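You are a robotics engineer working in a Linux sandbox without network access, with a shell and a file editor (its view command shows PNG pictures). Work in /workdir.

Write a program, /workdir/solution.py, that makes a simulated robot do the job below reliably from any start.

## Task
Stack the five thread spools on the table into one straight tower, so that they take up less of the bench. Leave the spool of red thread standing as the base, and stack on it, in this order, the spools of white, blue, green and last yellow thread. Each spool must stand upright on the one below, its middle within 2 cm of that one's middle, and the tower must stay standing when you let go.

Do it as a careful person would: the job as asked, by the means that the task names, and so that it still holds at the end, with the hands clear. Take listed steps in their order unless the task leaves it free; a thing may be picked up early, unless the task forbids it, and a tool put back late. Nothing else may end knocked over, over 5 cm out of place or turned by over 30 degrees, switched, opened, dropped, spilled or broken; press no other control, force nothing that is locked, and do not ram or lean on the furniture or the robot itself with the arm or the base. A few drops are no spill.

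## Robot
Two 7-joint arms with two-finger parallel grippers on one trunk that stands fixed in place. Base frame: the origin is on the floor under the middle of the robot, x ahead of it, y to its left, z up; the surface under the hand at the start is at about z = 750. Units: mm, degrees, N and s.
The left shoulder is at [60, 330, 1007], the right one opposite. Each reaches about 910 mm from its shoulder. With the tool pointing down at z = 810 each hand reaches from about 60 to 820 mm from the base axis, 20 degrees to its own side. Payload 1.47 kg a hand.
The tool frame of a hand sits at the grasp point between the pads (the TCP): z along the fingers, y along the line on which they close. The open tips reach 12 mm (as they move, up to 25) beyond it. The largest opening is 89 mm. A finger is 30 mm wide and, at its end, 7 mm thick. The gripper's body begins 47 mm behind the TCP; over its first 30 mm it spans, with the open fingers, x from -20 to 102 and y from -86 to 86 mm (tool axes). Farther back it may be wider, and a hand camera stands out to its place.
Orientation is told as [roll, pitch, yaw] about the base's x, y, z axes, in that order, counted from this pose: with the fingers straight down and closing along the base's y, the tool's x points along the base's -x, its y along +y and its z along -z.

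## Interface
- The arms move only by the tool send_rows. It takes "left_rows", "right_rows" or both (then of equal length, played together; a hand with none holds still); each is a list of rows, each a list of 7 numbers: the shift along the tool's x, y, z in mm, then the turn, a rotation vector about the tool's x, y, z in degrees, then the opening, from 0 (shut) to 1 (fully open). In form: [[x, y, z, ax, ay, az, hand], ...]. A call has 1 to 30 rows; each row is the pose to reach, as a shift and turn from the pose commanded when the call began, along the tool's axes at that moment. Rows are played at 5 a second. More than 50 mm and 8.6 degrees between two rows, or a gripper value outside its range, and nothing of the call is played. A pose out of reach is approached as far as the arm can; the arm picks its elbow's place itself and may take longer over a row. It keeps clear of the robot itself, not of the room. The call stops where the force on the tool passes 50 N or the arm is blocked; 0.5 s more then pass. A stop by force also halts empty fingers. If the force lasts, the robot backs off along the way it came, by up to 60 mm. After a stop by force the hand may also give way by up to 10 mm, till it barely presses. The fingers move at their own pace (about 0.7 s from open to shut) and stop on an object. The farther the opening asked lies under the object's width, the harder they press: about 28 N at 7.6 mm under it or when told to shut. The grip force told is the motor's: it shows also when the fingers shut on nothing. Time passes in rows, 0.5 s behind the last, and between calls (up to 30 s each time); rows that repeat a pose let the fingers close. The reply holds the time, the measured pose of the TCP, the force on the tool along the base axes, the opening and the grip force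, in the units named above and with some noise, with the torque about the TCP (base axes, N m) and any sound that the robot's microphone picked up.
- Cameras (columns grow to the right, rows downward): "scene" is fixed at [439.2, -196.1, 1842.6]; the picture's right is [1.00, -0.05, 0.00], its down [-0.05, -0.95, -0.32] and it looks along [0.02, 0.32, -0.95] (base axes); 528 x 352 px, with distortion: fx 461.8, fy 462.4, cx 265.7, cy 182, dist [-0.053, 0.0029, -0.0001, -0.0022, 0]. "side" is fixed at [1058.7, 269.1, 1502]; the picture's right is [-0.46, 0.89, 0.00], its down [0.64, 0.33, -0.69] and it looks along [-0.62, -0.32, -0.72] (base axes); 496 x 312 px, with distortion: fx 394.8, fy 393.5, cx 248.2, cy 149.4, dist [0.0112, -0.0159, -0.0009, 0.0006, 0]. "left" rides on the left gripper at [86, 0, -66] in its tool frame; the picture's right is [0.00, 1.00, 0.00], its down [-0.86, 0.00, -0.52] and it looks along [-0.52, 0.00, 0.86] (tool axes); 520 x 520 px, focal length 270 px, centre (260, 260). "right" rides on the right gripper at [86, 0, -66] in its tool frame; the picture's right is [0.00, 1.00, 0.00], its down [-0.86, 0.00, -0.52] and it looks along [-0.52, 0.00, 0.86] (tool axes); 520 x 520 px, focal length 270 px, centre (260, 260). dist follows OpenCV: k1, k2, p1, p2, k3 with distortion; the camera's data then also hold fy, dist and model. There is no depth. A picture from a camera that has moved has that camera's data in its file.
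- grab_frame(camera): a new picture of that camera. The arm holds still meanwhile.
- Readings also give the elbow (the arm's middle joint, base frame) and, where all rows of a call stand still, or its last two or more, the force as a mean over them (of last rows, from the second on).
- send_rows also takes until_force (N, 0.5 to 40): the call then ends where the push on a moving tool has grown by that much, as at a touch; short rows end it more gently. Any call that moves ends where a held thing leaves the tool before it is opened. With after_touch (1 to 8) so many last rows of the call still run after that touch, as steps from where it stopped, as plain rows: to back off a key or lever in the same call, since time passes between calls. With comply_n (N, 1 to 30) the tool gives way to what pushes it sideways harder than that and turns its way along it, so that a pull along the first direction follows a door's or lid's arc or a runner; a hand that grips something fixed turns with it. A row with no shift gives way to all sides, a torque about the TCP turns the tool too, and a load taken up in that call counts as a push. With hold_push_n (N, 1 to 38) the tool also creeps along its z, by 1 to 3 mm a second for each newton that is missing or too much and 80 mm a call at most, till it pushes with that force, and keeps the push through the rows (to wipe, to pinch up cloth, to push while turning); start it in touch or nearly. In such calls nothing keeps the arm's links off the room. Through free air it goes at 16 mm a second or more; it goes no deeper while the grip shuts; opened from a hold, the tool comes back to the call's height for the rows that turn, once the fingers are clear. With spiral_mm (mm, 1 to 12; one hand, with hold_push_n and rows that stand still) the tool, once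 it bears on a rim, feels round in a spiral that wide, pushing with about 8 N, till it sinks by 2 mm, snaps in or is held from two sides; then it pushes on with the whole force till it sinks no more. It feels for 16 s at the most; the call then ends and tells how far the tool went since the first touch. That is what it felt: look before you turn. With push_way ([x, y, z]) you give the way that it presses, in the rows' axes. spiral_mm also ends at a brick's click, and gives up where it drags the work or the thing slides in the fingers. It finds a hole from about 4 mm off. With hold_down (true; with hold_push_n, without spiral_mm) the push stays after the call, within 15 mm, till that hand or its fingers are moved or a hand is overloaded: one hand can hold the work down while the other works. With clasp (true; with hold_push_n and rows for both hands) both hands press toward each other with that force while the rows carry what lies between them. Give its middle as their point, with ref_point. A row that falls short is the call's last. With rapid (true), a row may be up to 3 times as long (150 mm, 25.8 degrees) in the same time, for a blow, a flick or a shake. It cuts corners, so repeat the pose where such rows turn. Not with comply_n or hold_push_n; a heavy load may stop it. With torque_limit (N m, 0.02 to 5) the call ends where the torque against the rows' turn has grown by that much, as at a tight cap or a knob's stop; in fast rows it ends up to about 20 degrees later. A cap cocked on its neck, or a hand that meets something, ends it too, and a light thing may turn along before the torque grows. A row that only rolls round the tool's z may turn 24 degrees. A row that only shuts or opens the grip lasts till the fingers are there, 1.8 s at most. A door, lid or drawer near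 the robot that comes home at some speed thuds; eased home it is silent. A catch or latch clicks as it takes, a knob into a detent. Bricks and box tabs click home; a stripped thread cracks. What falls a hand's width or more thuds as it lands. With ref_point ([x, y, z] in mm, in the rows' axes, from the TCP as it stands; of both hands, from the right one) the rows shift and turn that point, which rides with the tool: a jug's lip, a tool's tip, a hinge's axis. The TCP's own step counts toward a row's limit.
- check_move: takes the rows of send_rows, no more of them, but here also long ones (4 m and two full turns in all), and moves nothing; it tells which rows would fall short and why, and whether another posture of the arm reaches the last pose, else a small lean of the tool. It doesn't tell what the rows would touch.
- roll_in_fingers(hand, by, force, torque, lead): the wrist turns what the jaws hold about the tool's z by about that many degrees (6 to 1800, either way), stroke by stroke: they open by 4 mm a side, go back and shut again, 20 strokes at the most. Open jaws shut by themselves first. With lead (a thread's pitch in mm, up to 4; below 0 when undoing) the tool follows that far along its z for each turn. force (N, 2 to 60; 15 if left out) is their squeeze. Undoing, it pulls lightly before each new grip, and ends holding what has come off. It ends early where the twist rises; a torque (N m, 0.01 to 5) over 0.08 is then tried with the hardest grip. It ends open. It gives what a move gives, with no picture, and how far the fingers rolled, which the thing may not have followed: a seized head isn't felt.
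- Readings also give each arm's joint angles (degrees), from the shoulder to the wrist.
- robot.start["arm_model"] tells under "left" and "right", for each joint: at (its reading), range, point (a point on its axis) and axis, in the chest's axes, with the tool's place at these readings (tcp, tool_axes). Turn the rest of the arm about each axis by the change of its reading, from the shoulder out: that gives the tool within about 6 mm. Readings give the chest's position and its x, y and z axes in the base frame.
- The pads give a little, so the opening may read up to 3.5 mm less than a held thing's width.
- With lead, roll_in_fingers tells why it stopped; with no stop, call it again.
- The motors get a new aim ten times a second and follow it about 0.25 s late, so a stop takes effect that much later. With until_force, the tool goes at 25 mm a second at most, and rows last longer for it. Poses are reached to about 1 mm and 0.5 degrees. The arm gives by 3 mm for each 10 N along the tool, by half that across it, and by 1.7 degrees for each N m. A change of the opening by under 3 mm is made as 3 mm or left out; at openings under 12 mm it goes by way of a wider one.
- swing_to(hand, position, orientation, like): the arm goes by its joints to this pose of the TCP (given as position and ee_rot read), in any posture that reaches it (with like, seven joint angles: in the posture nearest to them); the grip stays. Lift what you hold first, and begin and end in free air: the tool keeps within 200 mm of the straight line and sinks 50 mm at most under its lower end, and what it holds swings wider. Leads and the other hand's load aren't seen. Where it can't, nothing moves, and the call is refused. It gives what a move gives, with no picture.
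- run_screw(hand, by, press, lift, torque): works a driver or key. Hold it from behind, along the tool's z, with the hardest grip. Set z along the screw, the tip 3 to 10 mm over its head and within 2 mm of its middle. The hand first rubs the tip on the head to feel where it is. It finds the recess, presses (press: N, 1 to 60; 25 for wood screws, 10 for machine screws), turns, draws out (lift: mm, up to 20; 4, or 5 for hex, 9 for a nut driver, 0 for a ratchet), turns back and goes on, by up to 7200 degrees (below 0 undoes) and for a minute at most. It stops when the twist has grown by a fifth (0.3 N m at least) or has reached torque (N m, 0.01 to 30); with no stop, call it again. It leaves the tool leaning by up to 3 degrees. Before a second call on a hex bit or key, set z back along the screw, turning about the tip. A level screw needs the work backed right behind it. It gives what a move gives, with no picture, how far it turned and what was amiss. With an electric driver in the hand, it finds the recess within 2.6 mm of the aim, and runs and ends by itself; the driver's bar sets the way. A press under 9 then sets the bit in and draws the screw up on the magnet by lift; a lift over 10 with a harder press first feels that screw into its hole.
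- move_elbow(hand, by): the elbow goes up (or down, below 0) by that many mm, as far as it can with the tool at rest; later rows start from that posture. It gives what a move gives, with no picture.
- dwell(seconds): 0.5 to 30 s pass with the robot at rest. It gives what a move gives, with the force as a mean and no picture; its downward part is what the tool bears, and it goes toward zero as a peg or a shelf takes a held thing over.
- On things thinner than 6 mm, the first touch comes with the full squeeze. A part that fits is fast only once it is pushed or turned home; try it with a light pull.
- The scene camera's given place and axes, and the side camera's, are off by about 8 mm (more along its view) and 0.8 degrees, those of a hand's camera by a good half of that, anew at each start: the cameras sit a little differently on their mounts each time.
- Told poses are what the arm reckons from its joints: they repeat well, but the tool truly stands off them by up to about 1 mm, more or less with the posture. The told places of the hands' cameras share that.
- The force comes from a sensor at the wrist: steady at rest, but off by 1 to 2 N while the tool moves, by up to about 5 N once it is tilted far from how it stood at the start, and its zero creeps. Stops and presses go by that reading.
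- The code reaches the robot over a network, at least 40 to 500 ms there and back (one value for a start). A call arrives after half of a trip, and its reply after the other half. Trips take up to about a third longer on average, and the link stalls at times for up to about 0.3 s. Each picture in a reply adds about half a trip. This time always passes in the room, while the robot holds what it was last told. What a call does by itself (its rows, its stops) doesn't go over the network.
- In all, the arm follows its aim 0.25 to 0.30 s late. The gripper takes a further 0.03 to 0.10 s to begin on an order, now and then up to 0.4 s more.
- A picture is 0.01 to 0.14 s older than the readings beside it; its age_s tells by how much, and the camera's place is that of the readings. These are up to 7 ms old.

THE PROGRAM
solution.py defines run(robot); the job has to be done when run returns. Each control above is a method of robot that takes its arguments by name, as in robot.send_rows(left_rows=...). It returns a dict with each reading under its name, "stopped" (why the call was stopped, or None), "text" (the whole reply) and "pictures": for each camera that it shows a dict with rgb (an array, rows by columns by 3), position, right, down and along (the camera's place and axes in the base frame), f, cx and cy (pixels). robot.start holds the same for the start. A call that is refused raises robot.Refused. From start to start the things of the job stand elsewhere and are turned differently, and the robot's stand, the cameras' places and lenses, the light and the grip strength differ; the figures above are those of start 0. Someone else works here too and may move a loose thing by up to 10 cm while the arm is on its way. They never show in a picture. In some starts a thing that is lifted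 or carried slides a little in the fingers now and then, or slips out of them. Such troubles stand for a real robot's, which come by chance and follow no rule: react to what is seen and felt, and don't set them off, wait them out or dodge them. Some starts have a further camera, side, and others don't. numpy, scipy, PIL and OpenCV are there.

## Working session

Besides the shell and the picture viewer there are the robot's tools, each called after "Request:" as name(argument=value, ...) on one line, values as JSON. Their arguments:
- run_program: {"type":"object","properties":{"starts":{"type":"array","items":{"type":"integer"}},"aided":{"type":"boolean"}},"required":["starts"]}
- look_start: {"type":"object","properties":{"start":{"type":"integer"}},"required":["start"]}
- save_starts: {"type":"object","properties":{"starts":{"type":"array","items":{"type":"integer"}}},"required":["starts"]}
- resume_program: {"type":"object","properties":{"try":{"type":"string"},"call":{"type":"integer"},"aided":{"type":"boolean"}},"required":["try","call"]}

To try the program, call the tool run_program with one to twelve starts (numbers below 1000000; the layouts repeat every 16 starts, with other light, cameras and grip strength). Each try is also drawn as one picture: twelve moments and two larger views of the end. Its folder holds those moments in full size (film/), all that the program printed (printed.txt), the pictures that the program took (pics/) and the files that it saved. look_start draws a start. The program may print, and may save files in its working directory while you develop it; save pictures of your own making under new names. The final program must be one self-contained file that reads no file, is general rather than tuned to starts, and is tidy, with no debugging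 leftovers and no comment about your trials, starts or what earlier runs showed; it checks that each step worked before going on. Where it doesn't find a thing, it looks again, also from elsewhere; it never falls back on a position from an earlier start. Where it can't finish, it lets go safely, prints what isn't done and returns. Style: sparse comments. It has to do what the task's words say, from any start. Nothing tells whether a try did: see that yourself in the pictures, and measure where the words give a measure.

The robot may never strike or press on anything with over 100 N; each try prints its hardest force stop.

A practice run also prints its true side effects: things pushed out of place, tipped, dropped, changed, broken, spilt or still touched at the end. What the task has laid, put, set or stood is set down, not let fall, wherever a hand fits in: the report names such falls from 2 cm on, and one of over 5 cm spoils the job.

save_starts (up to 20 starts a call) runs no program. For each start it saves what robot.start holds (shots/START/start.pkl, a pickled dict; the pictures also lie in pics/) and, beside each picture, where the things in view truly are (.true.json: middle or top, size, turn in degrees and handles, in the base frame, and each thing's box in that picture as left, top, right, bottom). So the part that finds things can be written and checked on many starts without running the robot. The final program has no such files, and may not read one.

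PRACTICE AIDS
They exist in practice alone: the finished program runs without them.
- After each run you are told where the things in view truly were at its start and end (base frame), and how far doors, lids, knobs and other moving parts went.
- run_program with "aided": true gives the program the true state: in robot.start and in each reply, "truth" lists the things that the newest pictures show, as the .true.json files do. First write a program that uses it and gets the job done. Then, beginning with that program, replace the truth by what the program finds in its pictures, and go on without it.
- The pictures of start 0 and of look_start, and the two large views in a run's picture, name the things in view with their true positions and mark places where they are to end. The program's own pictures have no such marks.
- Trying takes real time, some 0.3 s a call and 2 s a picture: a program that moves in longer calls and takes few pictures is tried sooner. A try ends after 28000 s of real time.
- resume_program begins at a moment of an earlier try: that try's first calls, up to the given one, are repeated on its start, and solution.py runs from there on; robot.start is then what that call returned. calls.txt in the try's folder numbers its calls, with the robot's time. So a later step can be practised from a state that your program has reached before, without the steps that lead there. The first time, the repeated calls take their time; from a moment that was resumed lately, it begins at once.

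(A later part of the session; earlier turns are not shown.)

Request:
run_program(starts=[5,8,10,11,12,13,14,15], aided=true)

```text
start 5: the program ran to its end; ended at 145 s after 112 calls; force stops 0; side effects: none; picture: runs/007_start5/film.png
truly, at the start (base frame, mm): thread spool middle [817.0, 89.0, 771.0], turned 16.0 degrees; thread spool middle [560.0, 213.0, 771.0], turned -132.0 degrees; thread spool middle [727.0, -38.0, 771.0], turned -120.0 degrees; thread spool middle [657.0, 75.0, 771.0], turned -159.0 degrees; thread spool middle [805.0, -112.0, 771.0], turned -109.0 degrees; bare sensor board middle [822.0, -347.0, 753.0], turned -95.0 degrees; tester button middle [850.0, -393.0, 774.0], slid to -0.0 (shut 0.0, open 2.0); new coin cell middle [811.0, -452.0, 753.0], turned -50.0 degrees; cell tester middle [900.0, -385.0, 764.0], turned -90.0 degrees; reader switch middle [859.0, -480.0, 777.0], slid to 0.0 (shut 0.0, open 12.0)
truly, at the end (base frame, mm): thread spool middle [560.0, 213.0, 814.0], turned 21.0 degrees; thread spool middle [560.0, 213.0, 771.0], turned -132.0 degrees; thread spool middle [560.0, 214.0, 857.0], turned -96.0 degrees; thread spool middle [560.0, 214.0, 900.0], turned -149.0 degrees; thread spool middle [559.0, 213.0, 943.0], turned -70.0 degrees
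truly, parts that move: tester button slides from 0 (shut) to 2 (open) mm: -0 at the start, -0 to -0 on the way, -0 at the end; reader switch slides from 0 (shut) to 12 (open) mm: 0 at the start, 0 to 0 on the way, 0 at the end; zip bag flap turns from 0 (shut) to 120 (open) degrees: -0 at the start, -0 to -0 on the way, -0 at the end; zip bag flap turns from 0 (shut) to 120 (open) degrees: -0 at the start, -0 to -0 on the way, -0 at the end; valve nut turns from 0 (shut) to 720 (open) degrees: 0 at the start, 0 to 0 on the way, 0 at the end; spares box lid turns from 0 (shut) to 150 (open) degrees: -0 at the start, -0 to -0 on the way, -0 at the end; zip bag flap turns from 0 (shut) to 120 (open) degrees: -0 at the start, -0 to -0 on the way, -0 at the end; parcel box lid turns from 0 (shut) to 150 (open) degrees: -0 at the start, -0 to -0 on the way, -0 at the end
560.0, 213.0, 771.0], 0), ([560.0, 214.0, 857.0], 0), ([560.0, 214.0, 900.0], 0), ([805.0, -112.0, 771.0], 0)]
pre 119.9 right [ 805.  -112.   839.    16.3   20. ] 44.0 0.1 [([560.0, 213.0, 814.0], 0), ([560.0, 213.0, 771.0], 0), ([560.0, 214.0, 857.0], 0), ([560.0, 214.0, 900.0], 0), ([805.0, -112.0, 771.0], 0)]
around 121.6 right [ 805.  -112.   784.    16.3   20. ] 44.0 0.1 [([560.0, 213.0, 814.0], 0), ([560.0, 213.0, 771.0], 0), ([560.0, 214.0, 857.0], 0), ([560.0, 214.0, 900.0], 0), ([805.0, -112.0, 771.0], 0)]
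gripped 123.1 right [ 805.  -112.   784.    16.3   20. ] 27.3 27.9 [([560.0, 213.0, 814.0], 0), ([560.0, 213.0, 771.0], 0), ([560.0, 214.0, 857.0], 0), ([560.0, 214.0, 900.0], 0), ([805.0, -111.0, 772.0], 0)]
lifted 125.1 right [ 805.  -112.   846.    16.3   20. ] 27.3 27.1 [([560.0, 213.0, 814.0], 0), ([560.0, 213.0, 771.0], 0), ([560.0, 214.0, 857.0], 0), ([560.0, 214.0, 900.0], 0), ([805.0, -112.0, 834.0], 0)]
preplace 130.8 right [535.6 187.5 974.   47.4  20. ] 27.3 28.3 [([560.0, 213.0, 814.0], 0), ([560.0, 213.0, 771.0], 0), ([560.0, 214.0, 857.0], 0), ([560.0, 214.0, 900.0], 0), ([535.0, 187.0, 961.0], 1)]
  in hand [-0.7 -0.3  0.2] 1
above 132.7 right [560.  214.  962.   47.4  20. ] 26.8 27.9 [([560.0, 213.0, 814.0], 0), ([560.0, 213.0, 771.0], 0), ([560.0, 214.0, 857.0], 0), ([560.0, 214.0, 900.0], 0), ([559.0, 213.0, 948.0], 0)]
  stopped stopped in row 8 (right hand): the force on the tool changed by as much as was asked; the commanded pose now lies on the row's line, as far along as t [559.8 213.8 957.1] [0.4 0.1 1.1] 26.8 []
touch 135.1 right [560.  214.  957.1  47.4  20. ] 26.8 28.1 [([560.0, 213.0, 814.0], 0), ([560.0, 213.0, 771.0], 0), ([560.0, 214.0, 857.0], 0), ([560.0, 214.0, 900.0], 0), ([559.0, 213.0, 943.0], 0)]
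after 138.2 right [ 560.   214.  1012.1   47.4   20. ] 44.0 0.0 [([560.0, 213.0, 814.0], 0), ([560.0, 213.0, 771.0], 0), ([560.0, 214.0, 857.0], 0), ([560.0, 214.0, 900.0], 0), ([559.0, 213.0, 943.0], 0)]
final 140.1 right [ 478.8  125.6 1030.    47.4   30. ] 44.0 0.1 [([560.0, 213.0, 814.0], 0), ([560.0, 213.0, 771.0], 0), ([560.0, 214.0, 857.0], 0), ([560.0, 214.0, 900.0], 0), ([559.0, 213.0, 943.0], 0)]
final 141.8 right [431.4  74.1 980.   47.4  55. ] 44.0 0.0 [([560.0, 213.0, 814.0], 0), ([560.0, 213.0, 771.0], 0), ([560.0, 214.0, 857.0], 0), ([560.0, 214.0, 900.0], 0), ([559.0, 213.0, 943.0], 0)]
  swing right 145.4 [ 380. -360. 1070.    0.   15.] [ -6.2 -44.   -0.2 141.1   1.5  68.   -6.8] [-0.6 -0.3  0.2]

start 8: the program ran to its end; ended at 142 s after 111 calls; force stops 0; side effects: none; picture: runs/007_start8/film.png
truly, at the start (base frame, mm): thread spool middle [539.0, -156.0, 771.0], turned 115.0 degrees; thread spool middle [635.0, -176.0, 771.0], turned -79.0 degrees; thread spool middle [802.0, -79.0, 771.0], turned 71.0 degrees; thread spool middle [616.0, 21.0, 771.0], turned -105.0 degrees; thread spool middle [585.0, -36.0, 771.0], turned -114.0 degrees; spares box lid middle [820.0, 326.0, 898.0], turned to -0.0 degrees (shut 0.0, open 150.0)
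truly, at the end (base frame, mm): thread spool middle [636.0, -176.0, 814.0], turned 112.0 degrees; thread spool middle [635.0, -176.0, 771.0], turned -79.0 degrees; thread spool middle [637.0, -176.0, 857.0], turned 58.0 degrees; thread spool middle [637.0, -177.0, 900.0], turned -122.0 degrees; thread spool middle [638.0, -177.0, 943.0], turned -120.0 degrees
truly, parts that move: spares box lid turns from 0 (shut) to 150 (open) degrees: -0 at the start, -0 to -0 on the way, -0 at the end; zip bag flap turns from 0 (shut) to 120 (open) degrees: -0 at the start, -0 to -0 on the way, -0 at the end; valve nut turns from 0 (shut) to 720 (open) degrees: 0 at the start, 0 to 0 on the way, 0 at the end; zip bag flap turns from 0 (shut) to 120 (open) degrees: -0 at the start, -0 to -0 on the way, -0 at the end; zip bag flap turns from 0 (shut) to 120 (open) degrees: -0 at the start, -0 to -0 on the way, -0 at the end; tester button slides from 0 (shut) to 2 (open) mm: -0 at the start, -0 to -0 on the way, -0 at the end; reader switch slides from 0 (shut) to 12 (open) mm: 0 at the start, 0 to 0 on the way, 0 at the end; parcel box lid turns from 0 (shut) to 150 (open) degrees: -0 at the start, -0 to -0 on the way, -0 at the end
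, 0), ([637.0, -177.0, 900.0], 0), ([585.0, -36.0, 771.0], 0)]
pre 117.2 right [585.  -36.  839.   29.2   0. ] 43.5 0.0 [([636.0, -176.0, 814.0], 0), ([635.0, -176.0, 771.0], 0), ([637.0, -176.0, 857.0], 0), ([637.0, -177.0, 900.0], 0), ([585.0, -36.0, 771.0], 0)]
around 119.0 right [585.  -36.  784.   29.2   0. ] 43.5 0.1 [([636.0, -176.0, 814.0], 0), ([635.0, -176.0, 771.0], 0), ([637.0, -176.0, 857.0], 0), ([637.0, -177.0, 900.0], 0), ([585.0, -36.0, 771.0], 0)]
gripped 120.7 right [585.  -36.  784.   29.2   0. ] 27.2 27.5 [([636.0, -176.0, 814.0], 0), ([635.0, -176.0, 771.0], 0), ([637.0, -176.0, 857.0], 0), ([637.0, -177.0, 900.0], 0), ([585.0, -36.0, 772.0], 0)]
lifted 122.7 right [585.  -36.  846.   29.2   0. ] 27.6 27.8 [([636.0, -176.0, 814.0], 0), ([635.0, -176.0, 771.0], 0), ([637.0, -176.0, 857.0], 0), ([637.0, -177.0, 900.0], 0), ([586.0, -36.0, 807.0], 0)]
preplace 126.7 right [ 602.2 -186.2  974.    14.9    0. ] 27.6 27.9 [([636.0, -176.0, 814.0], 0), ([635.0, -176.0, 771.0], 0), ([637.0, -176.0, 857.0], 0), ([637.0, -177.0, 900.0], 0), ([603.0, -187.0, 935.0], 0)]
  in hand [  0.9  -0.5 -26.4] 0
above 128.7 right [ 637.  -177.   988.4   14.9    0. ] 27.6 28.4 [([636.0, -176.0, 814.0], 0), ([635.0, -176.0, 771.0], 0), ([637.0, -176.0, 857.0], 0), ([637.0, -177.0, 900.0], 0), ([638.0, -177.0, 950.0], 0)]
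  stopped stopped in row 10 (right hand): the force on the tool changed by as much as was asked; the commanded pose now lies on the row's line, as far along as  [ 637.7 -177.2  982.4] [-0.3 -0.2  0.9] 27.6 []
touch 131.5 right [ 637.  -177.   982.4   14.9    0. ] 27.6 28.0 [([636.0, -176.0, 814.0], 0), ([635.0, -176.0, 771.0], 0), ([637.0, -176.0, 857.0], 0), ([637.0, -177.0, 900.0], 0), ([638.0, -177.0, 943.0], 0)]
after 134.8 right [ 637.  -177.  1037.4   14.9    0. ] 44.4 0.0 [([636.0, -176.0, 814.0], 0), ([635.0, -176.0, 771.0], 0), ([637.0, -176.0, 857.0], 0), ([637.0, -177.0, 900.0], 0), ([638.0, -177.0, 943.0], 0)]
final 136.8 right [ 521.  -207.8 1030.    14.9   30. ] 44.4 0.1 [([636.0, -176.0, 814.0], 0), ([635.0, -176.0, 771.0], 0), ([637.0, -176.0, 857.0], 0), ([637.0, -177.0, 900.0], 0), ([638.0, -177.0, 943.0], 0)]
final 138.6 right [ 453.3 -225.7  980.    14.9   55. ] 44.4 0.1 [([636.0, -176.0, 814.0], 0), ([635.0, -176.0, 771.0], 0), ([637.0, -176.0, 857.0], 0), ([637.0, -177.0, 900.0], 0), ([638.0, -177.0, 943.0], 0)]
  swing right 142.1 [ 380. -360. 1070.    0.   15.] [ -6.3 -43.9  -0.1 141.1   1.6  67.8  -6.6] [0.1 0.  0.2]

start 10: the program ran to its end; ended at 219 s after 139 calls; force stops 0; side effects: none; picture: runs/007_start10/film.png
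truly, at the start (base frame, mm): thread spool middle [831.0, 170.0, 771.0], turned 175.0 degrees; thread spool middle [608.0, -113.0, 771.0], turned -98.0 degrees; thread spool middle [807.0, 104.0, 771.0], turned -126.0 degrees; thread spool middle [607.0, 8.0, 771.0], turned -125.0 degrees; thread spool middle [641.0, 195.0, 771.0], turned 109.0 degrees
truly, at the end (base frame, mm): thread spool middle [609.0, -114.0, 814.0], turned 151.0 degrees; thread spool middle [608.0, -113.0, 771.0], turned -98.0 degrees; thread spool middle [610.0, -115.0, 857.0], turned -148.0 degrees; thread spool middle [609.0, -115.0, 900.0], turned -135.0 degrees; thread spool middle [609.0, -115.0, 943.0], turned 83.0 degrees
truly, parts that move: zip bag flap turns from 0 (shut) to 120 (open) degrees: -0 at the start, -0 to -0 on the way, -0 at the end; zip bag flap turns from 0 (shut) to 120 (open) degrees: -0 at the start, -0 to -0 on the way, -0 at the end; valve nut turns from 0 (shut) to 720 (open) degrees: 0 at the start, 0 to 0 on the way, 0 at the end; spares box lid turns from 0 (shut) to 150 (open) degrees: -0 at the start, -0 to -0 on the way, -0 at the end; zip bag flap turns from 0 (shut) to 120 (open) degrees: -0 at the start, -0 to -0 on the way, -0 at the end; tester button slides from 0 (shut) to 2 (open) mm: -0 at the start, -0 to -0 on the way, -0 at the end; reader switch slides from 0 (shut) to 12 (open) mm: 0 at the start, 0 to 0 on the way, 0 at the end
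], 0), ([610.0, -115.0, 857.0], 0), ([609.0, -115.0, 900.0], 0), ([641.0, 195.0, 771.0], 0)]
pre 186.6 left [641.  195.  839.  -13.1  10. ] 43.9 0.1 [([609.0, -114.0, 814.0], 0), ([608.0, -113.0, 771.0], 0), ([610.0, -115.0, 857.0], 0), ([609.0, -115.0, 900.0], 0), ([641.0, 195.0, 771.0], 0)]
around 189.8 left [641.  195.  784.  -13.1  10. ] 43.9 0.1 [([609.0, -114.0, 814.0], 0), ([608.0, -113.0, 771.0], 0), ([610.0, -115.0, 857.0], 0), ([609.0, -115.0, 900.0], 0), ([641.0, 195.0, 771.0], 0)]
gripped 191.7 left [641.  195.  784.  -13.1  10. ] 27.3 25.8 [([609.0, -114.0, 814.0], 0), ([608.0, -113.0, 771.0], 0), ([610.0, -115.0, 857.0], 0), ([609.0, -115.0, 900.0], 0), ([641.0, 195.0, 772.0], 0)]
lifted 194.3 left [641.  195.  846.  -13.1  10. ] 27.3 26.3 [([609.0, -114.0, 814.0], 0), ([608.0, -113.0, 771.0], 0), ([610.0, -115.0, 857.0], 0), ([609.0, -115.0, 900.0], 0), ([641.0, 195.0, 833.0], 0)]
preplace 199.8 left [581.  -92.3 974.  -39.   10. ] 27.3 25.7 [([609.0, -114.0, 814.0], 0), ([608.0, -113.0, 771.0], 0), ([610.0, -115.0, 857.0], 0), ([609.0, -115.0, 900.0], 0), ([581.0, -92.0, 961.0], 0)]
  in hand [ 0.2  0.4 -0.4] 0
above 202.2 left [ 609. -115.  962.  -39.   10.] 27.3 25.5 [([609.0, -114.0, 814.0], 0), ([608.0, -113.0, 771.0], 0), ([610.0, -115.0, 857.0], 0), ([609.0, -115.0, 900.0], 0), ([609.0, -115.0, 949.0], 0)]
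  stopped stopped in row 10 (left hand): the force on the tool changed by as much as was asked; the commanded pose now lies on the row's line, as far along as t [ 609.1 -115.3  955.9] [0.  0.2 0.9] 27.3 []
touch 205.4 left [ 609.  -115.   955.9  -39.    10. ] 27.3 25.7 [([609.0, -114.0, 814.0], 0), ([608.0, -113.0, 771.0], 0), ([610.0, -115.0, 857.0], 0), ([609.0, -115.0, 900.0], 0), ([609.0, -115.0, 943.0], 0)]
after 209.4 left [ 609.  -115.  1010.9  -39.    10. ] 43.9 0.1 [([609.0, -114.0, 814.0], 0), ([608.0, -113.0, 771.0], 0), ([610.0, -115.0, 857.0], 0), ([609.0, -115.0, 900.0], 0), ([609.0, -115.0, 943.0], 0)]
final 211.8 left [ 515.8  -39.4 1030.   -39.    30. ] 43.9 0.1 [([609.0, -114.0, 814.0], 0), ([608.0, -113.0, 771.0], 0), ([610.0, -115.0, 857.0], 0), ([609.0, -115.0, 900.0], 0), ([609.0, -115.0, 943.0], 0)]
final 214.1 left [461.4   4.6 980.  -39.   55. ] 43.9 0.0 [([609.0, -114.0, 814.0], 0), ([608.0, -113.0, 771.0], 0), ([610.0, -115.0, 857.0], 0), ([609.0, -115.0, 900.0], 0), ([609.0, -115.0, 943.0], 0)]
  swing left 218.7 [ 380.  360. 1070.    0.   15.] [ -6.  -44.   -0.4 141.1   1.5  67.9  -6.9] [-0.6  0.7  0.4]

start 11: the program ran to its end; ended at 203 s after 132 calls; force stops 0; side effects: none; picture: runs/007_start11/film.png
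truly, at the start (base frame, mm): thread spool middle [617.0, -126.0, 771.0], turned 143.0 degrees; thread spool middle [691.0, 103.0, 771.0], turned -8.0 degrees; thread spool middle [765.0, -39.0, 771.0], turned 95.0 degrees; thread spool middle [587.0, 170.0, 771.0], turned -120.0 degrees; thread spool middle [729.0, 23.0, 771.0], turned 51.0 degrees; spares box lid middle [820.0, 326.0, 898.0], turned to -0.0 degrees (shut 0.0, open 150.0); spares box middle [822.0, 334.0, 825.0], turned -21.0 degrees; empty sensor housing middle [840.0, 137.0, 763.0], turned -55.0 degrees; valve nut middle [852.0, 141.0, 764.0], turned to 0.0 degrees (shut 0.0, open 720.0); zip bag flap middle [826.0, 94.0, 752.0], turned to -0.0 degrees (shut 0.0, open 120.0); zip bag middle [837.0, 80.0, 753.0], turned -90.0 degrees; new coin cell middle [849.0, 65.0, 753.0], turned 28.0 degrees; old coin cell middle [800.0, -6.0, 753.0], turned -77.0 degrees; old coin cell middle [896.0, 137.0, 755.0], turned -83.0 degrees; sensor board middle [806.0, -31.0, 753.0], turned -77.0 degrees; sensor board middle [899.0, 112.0, 755.0], turned -83.0 degrees
truly, at the end (base frame, mm): thread spool middle [692.0, 103.0, 814.0], turned 162.0 degrees; thread spool middle [691.0, 103.0, 771.0], turned -7.0 degrees; thread spool middle [692.0, 104.0, 857.0], turned 55.0 degrees; thread spool middle [693.0, 104.0, 900.0], turned -137.0 degrees; thread spool middle [693.0, 104.0, 943.0], turned 28.0 degrees
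truly, parts that move: spares box lid turns from 0 (shut) to 150 (open) degrees: -0 at the start, -0 to -0 on the way, -0 at the end; valve nut turns from 0 (shut) to 720 (open) degrees: 0 at the start, 0 to 0 on the way, 0 at the end; zip bag flap turns from 0 (shut) to 120 (open) degrees: -0 at the start, -0 to -0 on the way, -0 at the end; zip bag flap turns from 0 (shut) to 120 (open) degrees: -0 at the start, -0 to -0 on the way, -0 at the end; zip bag flap turns from 0 (shut) to 120 (open) degrees: -0 at the start, -0 to -0 on the way, -0 at the end; zip bag flap turns from 0 (shut) to 120 (open) degrees: -0 at the start, -0 to -0 on the way, -0 at the end; parcel box lid turns from 0 (shut) to 150 (open) degrees: -0 at the start, -0 to -0 on the way, -0 at the end; zip bag flap turns from 0 (shut) to 120 (open) degrees: -0 at the start, -0 to -0 on the way, -0 at the end
692.0, 103.0, 814.0], 0), ([691.0, 103.0, 771.0], 0), ([692.0, 104.0, 857.0], 0), ([693.0, 104.0, 900.0], 0), ([729.0, 23.0, 771.0], 0)]
pre 173.5 right [729.   23.  839.   57.8  30. ] 43.6 0.0 [([692.0, 103.0, 814.0], 0), ([691.0, 103.0, 771.0], 0), ([692.0, 104.0, 857.0], 0), ([693.0, 104.0, 900.0], 0), ([729.0, 23.0, 771.0], 0)]
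around 175.8 right [729.   23.  784.   57.8  30. ] 43.6 0.1 [([692.0, 103.0, 814.0], 0), ([691.0, 103.0, 771.0], 0), ([692.0, 104.0, 857.0], 0), ([693.0, 104.0, 900.0], 0), ([729.0, 23.0, 771.0], 0)]
gripped 177.8 right [729.   23.  784.   57.8  30. ] 27.1 27.8 [([692.0, 103.0, 814.0], 0), ([691.0, 103.0, 771.0], 0), ([692.0, 104.0, 857.0], 0), ([693.0, 104.0, 900.0], 0), ([729.0, 23.0, 772.0], 0)]
lifted 180.3 right [729.   23.  846.   57.8  30. ] 27.1 27.8 [([692.0, 103.0, 814.0], 0), ([691.0, 103.0, 771.0], 0), ([692.0, 104.0, 857.0], 0), ([693.0, 104.0, 900.0], 0), ([729.0, 23.0, 833.0], 0)]
preplace 184.2 right [663.3  83.6 974.   34.4  30. ] 27.1 27.7 [([692.0, 103.0, 814.0], 0), ([691.0, 103.0, 771.0], 0), ([692.0, 104.0, 857.0], 0), ([693.0, 104.0, 900.0], 0), ([663.0, 84.0, 961.0], 0)]
  in hand [-0.1  0.5 -0.5] 0
above 186.4 right [693.  104.  962.   34.4  30. ] 27.1 28.4 [([692.0, 103.0, 814.0], 0), ([691.0, 103.0, 771.0], 0), ([692.0, 104.0, 857.0], 0), ([693.0, 104.0, 900.0], 0), ([693.0, 104.0, 949.0], 0)]
  stopped stopped in row 10 (right hand): the force on the tool changed by as much as was asked; the commanded pose now lies on the row's line, as far along as  [693.2 103.7 955.9] [-0.1  0.6  1.3] 27.1 []
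touch 189.7 right [693.  104.  955.9  34.4  30. ] 27.1 28.3 [([692.0, 103.0, 814.0], 0), ([691.0, 103.0, 771.0], 0), ([692.0, 104.0, 857.0], 0), ([693.0, 104.0, 900.0], 0), ([693.0, 104.0, 943.0], 0)]
after 193.6 right [ 693.   104.  1010.9   34.4   30. ] 43.9 0.0 [([692.0, 103.0, 814.0], 0), ([691.0, 103.0, 771.0], 0), ([692.0, 104.0, 857.0], 0), ([693.0, 104.0, 900.0], 0), ([693.0, 104.0, 943.0], 0)]
final 195.8 right [ 594.    36.1 1030.    34.4   30. ] 43.6 0.1 [([692.0, 103.0, 814.0], 0), ([691.0, 103.0, 771.0], 0), ([692.0, 104.0, 857.0], 0), ([693.0, 104.0, 900.0], 0), ([693.0, 104.0, 943.0], 0)]
final 198.1 right [536.3  -3.4 980.   34.4  55. ] 43.9 0.1 [([692.0, 103.0, 814.0], 0), ([691.0, 103.0, 771.0], 0), ([692.0, 104.0, 857.0], 0), ([693.0, 104.0, 900.0], 0), ([693.0, 104.0, 943.0], 0)]
  swing right 202.6 [ 380. -360. 1070.    0.   15.] [ -6.1 -44.2  -0.3 141.3   1.5  67.7  -6.8] [-0.4 -0.6  0.2]

start 12: the program ran to its end; ended at 138 s after 106 calls; force stops 0; side effects: none; picture: runs/007_start12/film.png
truly, at the start (base frame, mm): thread spool middle [653.0, -171.0, 771.0], turned -172.0 degrees; thread spool middle [686.0, 195.0, 771.0], turned -71.0 degrees; thread spool middle [683.0, 256.0, 771.0], turned 90.0 degrees; thread spool middle [738.0, 130.0, 771.0], turned 23.0 degrees; thread spool middle [570.0, -38.0, 771.0], turned -151.0 degrees; old coin cell middle [764.0, -678.0, 753.0], turned 110.0 degrees; new coin cell middle [761.0, -552.0, 753.0], turned -50.0 degrees; read button middle [809.0, -638.0, 774.0], slid to -0.0 (shut 0.0, open 2.0); reader switch middle [809.0, -580.0, 777.0], slid to 0.0 (shut 0.0, open 12.0); tester button middle [800.0, -493.0, 774.0], slid to -0.0 (shut 0.0, open 2.0);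 bare sensor board middle [772.0, -447.0, 753.0], turned -95.0 degrees; brass wool tin middle [815.0, -835.0, 765.0], turned -90.0 degrees
truly, at the end (base frame, mm): thread spool middle [686.0, 194.0, 814.0], turned -174.0 degrees; thread spool middle [686.0, 195.0, 771.0], turned -71.0 degrees; thread spool middle [687.0, 193.0, 857.0], turned 144.0 degrees; thread spool middle [686.0, 192.0, 900.0], turned 27.0 degrees; thread spool middle [686.0, 192.0, 943.0], turned -127.0 degrees
truly, parts that move: read button slides from 0 (shut) to 2 (open) mm: -0 at the start, -0 to -0 on the way, -0 at the end; reader switch slides from 0 (shut) to 12 (open) mm: 0 at the start, 0 to 0 on the way, 0 at the end; tester button slides from 0 (shut) to 2 (open) mm: -0 at the start, -0 to -0 on the way, -0 at the end; spares box lid turns from 0 (shut) to 150 (open) degrees: -0 at the start, -0 to -0 on the way, -0 at the end; zip bag flap turns from 0 (shut) to 120 (open) degrees: -0 at the start, -0 to -0 on the way, -0 at the end; valve nut turns from 0 (shut) to 720 (open) degrees: 0 at the start, 0 to 0 on the way, 0 at the end; zip bag flap turns from 0 (shut) to 120 (open) degrees: -0 at the start, -0 to -0 on the way, -0 at the end; zip bag flap turns from 0 (shut) to 120 (open) degrees: -0 at the start, -0 to -0 on the way, -0 at the end
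 0.1 [([686.0, 194.0, 814.0], 0), ([686.0, 195.0, 771.0], 0), ([687.0, 193.0, 857.0], 0), ([686.0, 192.0, 900.0], 0), ([570.0, -38.0, 771.0], 0)]
pre 112.6 left [570.  -38.  839.  -35.8   0. ] 43.6 0.0 [([686.0, 194.0, 814.0], 0), ([686.0, 195.0, 771.0], 0), ([687.0, 193.0, 857.0], 0), ([686.0, 192.0, 900.0], 0), ([570.0, -38.0, 771.0], 0)]
around 114.4 left [570.  -38.  784.  -35.8   0. ] 43.6 0.2 [([686.0, 194.0, 814.0], 0), ([686.0, 195.0, 771.0], 0), ([687.0, 193.0, 857.0], 0), ([686.0, 192.0, 900.0], 0), ([570.0, -38.0, 771.0], 0)]
gripped 115.9 left [570.  -38.  784.  -35.8   0. ] 27.2 27.9 [([686.0, 194.0, 814.0], 0), ([686.0, 195.0, 771.0], 0), ([687.0, 193.0, 857.0], 0), ([686.0, 192.0, 900.0], 0), ([570.0, -38.0, 772.0], 0)]
lifted 117.9 left [570.  -38.  846.  -35.8   0. ] 27.2 28.2 [([686.0, 194.0, 814.0], 0), ([686.0, 195.0, 771.0], 0), ([687.0, 193.0, 857.0], 0), ([686.0, 192.0, 900.0], 0), ([570.0, -39.0, 834.0], 0)]
preplace 122.6 left [650.8 199.8 974.  -12.4   0. ] 27.2 28.1 [([686.0, 194.0, 814.0], 0), ([686.0, 195.0, 771.0], 0), ([687.0, 193.0, 857.0], 0), ([686.0, 192.0, 900.0], 0), ([651.0, 200.0, 961.0], 0)]
  in hand [-0.1 -0.1 -0.5] 0
above 124.4 left [686.  192.  962.  -12.4   0. ] 27.2 28.0 [([686.0, 194.0, 814.0], 0), ([686.0, 195.0, 771.0], 0), ([687.0, 193.0, 857.0], 0), ([686.0, 192.0, 900.0], 0), ([686.0, 192.0, 950.0], 0)]
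  stopped stopped in row 9 (left hand): the force on the tool changed by as much as was asked; the commanded pose now lies on the row's line, as far along as th [686.3 191.8 956.3] [0.3 0.4 1.3] 27.2 []
touch 127.1 left [686.  192.  956.3 -12.4   0. ] 27.2 27.6 [([686.0, 194.0, 814.0], 0), ([686.0, 195.0, 771.0], 0), ([687.0, 193.0, 857.0], 0), ([686.0, 192.0, 900.0], 0), ([686.0, 191.0, 943.0], 0)]
after 130.4 left [ 686.   192.  1011.3  -12.4    0. ] 43.6 0.1 [([686.0, 194.0, 814.0], 0), ([686.0, 195.0, 771.0], 0), ([687.0, 193.0, 857.0], 0), ([686.0, 192.0, 900.0], 0), ([686.0, 192.0, 943.0], 0)]
final 132.3 left [ 568.8  217.8 1030.   -12.4   30. ] 43.6 0.0 [([686.0, 194.0, 814.0], 0), ([686.0, 195.0, 771.0], 0), ([687.0, 193.0, 857.0], 0), ([686.0, 192.0, 900.0], 0), ([686.0, 192.0, 943.0], 0)]
final 134.1 left [500.5 232.9 980.  -12.4  55. ] 43.6 0.0 [([686.0, 194.0, 814.0], 0), ([686.0, 195.0, 771.0], 0), ([687.0, 193.0, 857.0], 0), ([686.0, 192.0, 900.0], 0), ([686.0, 192.0, 943.0], 0)]
  swing left 137.9 [ 380.  360. 1070.    0.   15.] [ -6.1 -44.   -0.3 141.1   1.5  67.9  -6.8] [-0.1  0.3  0.8]

start 13: the program ran to its end; ended at 146 s after 106 calls; force stops 0; side effects: none; picture: runs/007_start13/film.png
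truly, at the start (base frame, mm): thread spool middle [649.0, 43.0, 771.0], turned 45.0 degrees; thread spool middle [815.0, -161.0, 771.0], turned -60.0 degrees; thread spool middle [765.0, 20.0, 771.0], turned 103.0 degrees; thread spool middle [625.0, 317.0, 771.0], turned -61.0 degrees; thread spool middle [770.0, -227.0, 771.0], turned 114.0 degrees; spares box lid middle [870.0, 326.0, 898.0], turned to -0.0 degrees (shut 0.0, open 150.0); spares box middle [872.0, 334.0, 825.0], turned -21.0 degrees; nail brush middle [740.0, 580.0, 767.0], turned -115.0 degrees; empty sensor housing middle [890.0, 137.0, 763.0], turned -55.0 degrees
truly, at the end (base frame, mm): thread spool middle [815.0, -160.0, 814.0], turned 25.0 degrees; thread spool middle [815.0, -161.0, 771.0], turned -60.0 degrees; thread spool middle [815.0, -159.0, 857.0], turned 89.0 degrees; thread spool middle [815.0, -158.0, 900.0], turned -97.0 degrees; thread spool middle [815.0, -158.0, 943.0], turned 118.0 degrees
truly, parts that move: spares box lid turns from 0 (shut) to 150 (open) degrees: -0 at the start, -0 to -0 on the way, -0 at the end; zip bag flap turns from 0 (shut) to 120 (open) degrees: -0 at the start, -0 to -0 on the way, -0 at the end; valve nut turns from 0 (shut) to 720 (open) degrees: 0 at the start, 0 to 0 on the way, 0 at the end; zip bag flap turns from 0 (shut) to 120 (open) degrees: -0 at the start, -0 to -0 on the way, -0 at the end; zip bag flap turns from 0 (shut) to 120 (open) degrees: -0 at the start, -0 to -0 on the way, -0 at the end; reader switch slides from 0 (shut) to 12 (open) mm: 0 at the start, 0 to 0 on the way, 0 at the end; tester button slides from 0 (shut) to 2 (open) mm: -0 at the start, -0 to -0 on the way, -0 at the end; zip bag flap turns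 from 0 (shut) to 120 (open) degrees: -0 at the start, -0 to -0 on the way, -0 at the end
0.0], 0), ([770.0, -227.0, 771.0], 0)]
pre 120.1 right [ 770.  -227.   839.     8.3   30. ] 43.9 0.1 [([815.0, -160.0, 814.0], 0), ([815.0, -161.0, 771.0], 0), ([815.0, -159.0, 857.0], 0), ([815.0, -159.0, 900.0], 0), ([770.0, -227.0, 771.0], 0)]
around 122.1 right [ 770.  -227.   784.     8.3   30. ] 43.9 0.0 [([815.0, -160.0, 814.0], 0), ([815.0, -161.0, 771.0], 0), ([815.0, -159.0, 857.0], 0), ([815.0, -159.0, 900.0], 0), ([770.0, -227.0, 771.0], 0)]
gripped 123.9 right [ 770.  -227.   784.     8.3   30. ] 27.1 23.9 [([815.0, -160.0, 814.0], 0), ([815.0, -161.0, 771.0], 0), ([815.0, -159.0, 857.0], 0), ([815.0, -159.0, 900.0], 0), ([770.0, -226.0, 772.0], 0)]
lifted 126.0 right [ 770.  -227.   846.     8.3   30. ] 27.1 24.0 [([815.0, -160.0, 814.0], 0), ([815.0, -161.0, 771.0], 0), ([815.0, -159.0, 857.0], 0), ([815.0, -159.0, 900.0], 0), ([769.0, -226.0, 833.0], 0)]
preplace 129.4 right [ 779.9 -167.   974.    12.8   30. ] 27.1 24.0 [([815.0, -160.0, 814.0], 0), ([815.0, -161.0, 771.0], 0), ([815.0, -159.0, 857.0], 0), ([815.0, -159.0, 900.0], 0), ([780.0, -166.0, 961.0], 0)]
  in hand [ 0.1  0.4 -0.4] 0
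above 131.4 right [ 815.  -159.   962.    12.8   30. ] 27.1 24.1 [([815.0, -160.0, 814.0], 0), ([815.0, -161.0, 771.0], 0), ([815.0, -159.0, 857.0], 0), ([815.0, -159.0, 900.0], 0), ([815.0, -158.0, 949.0], 0)]
  stopped stopped in row 10 (right hand): the force on the tool changed by as much as was asked; the commanded pose now lies on the row's line, as far along as  [ 815.4 -158.8  956.3] [-0.1  0.   1.1] 27.1 []
touch 134.3 right [ 815.  -159.   956.3   12.8   30. ] 27.1 24.1 [([815.0, -160.0, 814.0], 0), ([815.0, -161.0, 771.0], 0), ([815.0, -159.0, 857.0], 0), ([815.0, -159.0, 900.0], 0), ([815.0, -158.0, 943.0], 0)]
after 137.8 right [ 815.  -159.  1011.3   12.8   30. ] 43.9 0.0 [([815.0, -160.0, 814.0], 0), ([815.0, -161.0, 771.0], 0), ([815.0, -159.0, 857.0], 0), ([815.0, -158.0, 900.0], 0), ([815.0, -158.0, 943.0], 0)]
final 139.8 right [ 698.  -185.5 1030.    12.8   30. ] 43.9 0.2 [([815.0, -160.0, 814.0], 0), ([815.0, -161.0, 771.0], 0), ([815.0, -159.0, 857.0], 0), ([815.0, -158.0, 900.0], 0), ([815.0, -158.0, 943.0], 0)]
final 141.7 right [ 629.7 -201.   980.    12.8   55. ] 43.9 0.1 [([815.0, -160.0, 814.0], 0), ([815.0, -161.0, 771.0], 0), ([815.0, -159.0, 857.0], 0), ([815.0, -158.0, 900.0], 0), ([815.0, -158.0, 943.0], 0)]
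  swing right 145.7 [ 380. -360. 1070.    0.   15.] [ -6.  -44.1  -0.3 141.2   1.3  67.8  -6.7] [-0.5 -0.3  0.1]

start 14: the program ran to its end; ended at 152 s after 106 calls; force stops 0; side effects: none; picture: runs/007_start14/film.png
truly, at the start (base frame, mm): thread spool middle [644.0, -166.0, 771.0], turned -40.0 degrees; thread spool middle [806.0, 3.0, 771.0], turned 175.0 degrees; thread spool middle [752.0, 74.0, 771.0], turned 168.0 degrees; thread spool middle [592.0, 182.0, 771.0], turned -63.0 degrees; thread spool middle [742.0, -143.0, 771.0], turned -118.0 degrees
truly, at the end (base frame, mm): thread spool middle [806.0, 3.0, 814.0], turned -24.0 degrees; thread spool middle [806.0, 3.0, 771.0], turned 175.0 degrees; thread spool middle [805.0, 3.0, 857.0], turned 165.0 degrees; thread spool middle [805.0, 2.0, 900.0], turned -71.0 degrees; thread spool middle [806.0, 1.0, 943.0], turned -107.0 degrees
truly, parts that move: spares box lid turns from 0 (shut) to 150 (open) degrees: -0 at the start, -0 to -0 on the way, -0 at the end; zip bag flap turns from 0 (shut) to 120 (open) degrees: -0 at the start, -0 to -0 on the way, -0 at the end; valve nut turns from 0 (shut) to 720 (open) degrees: 0 at the start, 0 to 0 on the way, 0 at the end; zip bag flap turns from 0 (shut) to 120 (open) degrees: -0 at the start, -0 to -0 on the way, -0 at the end; zip bag flap turns from 0 (shut) to 120 (open) degrees: -0 at the start, -0 to -0 on the way, -0 at the end; tester button slides from 0 (shut) to 2 (open) mm: -0 at the start, -0 to -0 on the way, -0 at the end; reader switch slides from 0 (shut) to 12 (open) mm: 0 at the start, 0 to 0 on the way, 0 at the end
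5] [ 0.2  0.1 -0.3]
high 121.2 left [ 717.3 -125.9 1017.   -34.7   40. ] 44.1 0.0 [([806.0, 3.0, 814.0], 0), ([806.0, 3.0, 771.0], 0), ([806.0, 3.0, 857.0], 0), ([806.0, 2.0, 900.0], 0), ([742.0, -143.0, 771.0], 0)]
pre 123.6 left [ 742.  -143.   839.   -34.7   40. ] 44.1 0.1 [([806.0, 3.0, 814.0], 0), ([806.0, 3.0, 771.0], 0), ([806.0, 3.0, 857.0], 0), ([806.0, 2.0, 900.0], 0), ([742.0, -143.0, 771.0], 0)]
around 125.8 left [ 742.  -143.   784.   -34.7   40. ] 44.1 0.0 [([806.0, 3.0, 814.0], 0), ([806.0, 3.0, 771.0], 0), ([806.0, 3.0, 857.0], 0), ([806.0, 2.0, 900.0], 0), ([742.0, -143.0, 771.0], 0)]
gripped 127.5 left [ 742.  -143.   784.   -34.7   40. ] 27.2 27.7 [([806.0, 3.0, 814.0], 0), ([806.0, 3.0, 771.0], 0), ([806.0, 3.0, 857.0], 0), ([806.0, 2.0, 900.0], 0), ([742.0, -143.0, 772.0], 0)]
lifted 129.8 left [ 742.  -143.   846.   -34.7   40. ] 27.2 26.9 [([806.0, 3.0, 814.0], 0), ([806.0, 3.0, 771.0], 0), ([806.0, 3.0, 857.0], 0), ([806.0, 2.0, 900.0], 0), ([742.0, -143.0, 833.0], 1)]
preplace 134.2 left [773.   16.5 974.  -23.7  40. ] 27.2 27.8 [([806.0, 3.0, 814.0], 0), ([806.0, 3.0, 771.0], 0), ([806.0, 3.0, 857.0], 0), ([806.0, 2.0, 900.0], 0), ([773.0, 16.0, 962.0], 0)]
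  in hand [-0.1 -0.3  0.6] 0
above 136.3 left [806.    2.  962.  -23.7  40. ] 27.2 27.7 [([806.0, 3.0, 814.0], 0), ([806.0, 3.0, 771.0], 0), ([806.0, 3.0, 857.0], 0), ([806.0, 2.0, 900.0], 0), ([806.0, 2.0, 950.0], 0)]
  stopped stopped in row 10 (left hand): the force on the tool changed by as much as was asked; the commanded pose now lies on the row's line, as far along as t [806.3   1.6 956. ] [0.3 0.1 1.2] 27.2 []
touch 139.4 left [806.    2.  956.  -23.7  40. ] 27.2 27.6 [([806.0, 3.0, 814.0], 0), ([806.0, 3.0, 771.0], 0), ([806.0, 3.0, 857.0], 0), ([806.0, 2.0, 900.0], 0), ([806.0, 2.0, 943.0], 0)]
after 143.1 left [ 806.     2.  1011.   -23.7   40. ] 44.1 0.0 [([806.0, 3.0, 814.0], 0), ([806.0, 3.0, 771.0], 0), ([805.0, 3.0, 857.0], 0), ([805.0, 2.0, 900.0], 0), ([806.0, 1.0, 943.0], 0)]
final 145.2 left [ 696.1   50.3 1030.   -23.7   30. ] 44.1 0.1 [([806.0, 3.0, 814.0], 0), ([806.0, 3.0, 771.0], 0), ([805.0, 3.0, 857.0], 0), ([805.0, 2.0, 900.0], 0), ([806.0, 1.0, 943.0], 0)]
final 147.4 left [632.1  78.5 980.  -23.7  55. ] 44.1 0.0 [([806.0, 3.0, 814.0], 0), ([806.0, 3.0, 771.0], 0), ([805.0, 3.0, 857.0], 0), ([805.0, 2.0, 900.0], 0), ([806.0, 1.0, 943.0], 0)]
  swing left 151.5 [ 380.  360. 1070.    0.   15.] [ -6.1 -44.1  -0.2 141.2   1.4  67.6  -6.6] [0.1 0.2 0.2]

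start 15: the program ran to its end; ended at 180 s after 117 calls; force stops 0; side effects: none; picture: runs/007_start15/film.png
truly, at the start (base frame, mm): thread spool middle [718.0, -185.0, 771.0], turned 95.0 degrees; thread spool middle [796.0, 41.0, 771.0], turned 151.0 degrees; thread spool middle [717.0, -67.0, 771.0], turned -39.0 degrees; thread spool middle [522.0, 103.0, 771.0], turned 159.0 degrees; thread spool middle [572.0, -234.0, 771.0], turned 113.0 degrees
truly, at the end (base frame, mm): thread spool middle [796.0, 41.0, 814.0], turned 109.0 degrees; thread spool middle [796.0, 41.0, 771.0], turned 151.0 degrees; thread spool middle [796.0, 41.0, 857.0], turned -30.0 degrees; thread spool middle [797.0, 42.0, 900.0], turned 164.0 degrees; thread spool middle [797.0, 43.0, 943.0], turned 139.0 degrees
truly, parts that move: spares box lid turns from 0 (shut) to 150 (open) degrees: -0 at the start, -0 to -0 on the way, -0 at the end; zip bag flap turns from 0 (shut) to 120 (open) degrees: -0 at the start, -0 to -0 on the way, -0 at the end; valve nut turns from 0 (shut) to 720 (open) degrees: 0 at the start, 0 to 0 on the way, 0 at the end; zip bag flap turns from 0 (shut) to 120 (open) degrees: -0 at the start, -0 to -0 on the way, -0 at the end; zip bag flap turns from 0 (shut) to 120 (open) degrees: -0 at the start, -0 to -0 on the way, -0 at the end; tester button slides from 0 (shut) to 2 (open) mm: -0 at the start, -0 to -0 on the way, -0 at the end; reader switch slides from 0 (shut) to 12 (open) mm: 0 at the start, 0 to 0 on the way, 0 at the end; parcel box lid turns from 0 (shut) to 150 (open) degrees: -0 at the start, -0 to -0 on the way, -0 at the end
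017.   -47.8   30. ] 44.0 0.1 [([796.0, 41.0, 814.0], 0), ([796.0, 41.0, 771.0], 0), ([796.0, 41.0, 857.0], 0), ([797.0, 42.0, 900.0], 0), ([572.0, -234.0, 771.0], 0)]
pre 148.8 left [ 572.  -234.   839.   -47.8   30. ] 44.0 0.0 [([796.0, 41.0, 814.0], 0), ([796.0, 41.0, 771.0], 0), ([796.0, 41.0, 857.0], 0), ([797.0, 42.0, 900.0], 0), ([572.0, -234.0, 771.0], 0)]
around 151.1 left [ 572.  -234.   784.   -47.8   30. ] 44.0 0.1 [([796.0, 41.0, 814.0], 0), ([796.0, 41.0, 771.0], 0), ([796.0, 41.0, 857.0], 0), ([797.0, 42.0, 900.0], 0), ([572.0, -234.0, 771.0], 0)]
gripped 152.9 left [ 572.  -234.   784.   -47.8   30. ] 27.2 27.9 [([796.0, 41.0, 814.0], 0), ([796.0, 41.0, 771.0], 0), ([796.0, 41.0, 857.0], 0), ([797.0, 42.0, 900.0], 0), ([573.0, -233.0, 772.0], 0)]
lifted 155.3 left [ 572.  -234.   846.   -47.8   30. ] 27.2 27.9 [([796.0, 41.0, 814.0], 0), ([796.0, 41.0, 771.0], 0), ([796.0, 41.0, 857.0], 0), ([797.0, 42.0, 900.0], 0), ([573.0, -233.0, 834.0], 0)]
preplace 161.2 left [763.5  55.1 974.  -21.3  30. ] 27.2 28.0 [([796.0, 41.0, 814.0], 0), ([796.0, 41.0, 771.0], 0), ([796.0, 41.0, 857.0], 0), ([797.0, 42.0, 900.0], 0), ([764.0, 56.0, 961.0], 0)]
  in hand [ 0.4  0.7 -0.4] 0
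above 163.6 left [797.   42.  962.  -21.3  30. ] 27.2 27.9 [([796.0, 41.0, 814.0], 0), ([796.0, 41.0, 771.0], 0), ([796.0, 41.0, 857.0], 0), ([797.0, 42.0, 900.0], 0), ([797.0, 44.0, 949.0], 0)]
  stopped stopped in row 10 (left hand): the force on the tool changed by as much as was asked; the commanded pose now lies on the row's line, as far along as t [797.4  42.3 956.1] [ 0.6 -0.5  0.6] 27.2 []
touch 166.8 left [797.   42.  956.1 -21.3  30. ] 27.2 27.5 [([796.0, 41.0, 814.0], 0), ([796.0, 41.0, 771.0], 0), ([796.0, 41.0, 857.0], 0), ([797.0, 42.0, 900.0], 0), ([798.0, 43.0, 943.0], 0)]
after 170.8 left [ 797.    42.  1011.1  -21.3   30. ] 44.0 0.1 [([796.0, 41.0, 814.0], 0), ([796.0, 41.0, 771.0], 0), ([796.0, 41.0, 857.0], 0), ([797.0, 42.0, 900.0], 0), ([797.0, 43.0, 943.0], 0)]
final 173.1 left [ 685.2   85.7 1030.   -21.3   30. ] 44.0 0.1 [([796.0, 41.0, 814.0], 0), ([796.0, 41.0, 771.0], 0), ([796.0, 41.0, 857.0], 0), ([797.0, 42.0, 900.0], 0), ([797.0, 43.0, 943.0], 0)]
final 175.3 left [620.  111.2 980.  -21.3  55. ] 44.0 0.0 [([796.0, 41.0, 814.0], 0), ([796.0, 41.0, 771.0], 0), ([796.0, 41.0, 857.0], 0), ([797.0, 42.0, 900.0], 0), ([797.0, 43.0, 943.0], 0)]
  swing left 179.8 [ 380.  360. 1070.    0.   15.] [ -6.3 -43.7  -0.1 140.9   1.6  68.   -6.7] [0.1 0.4 0.1]
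```

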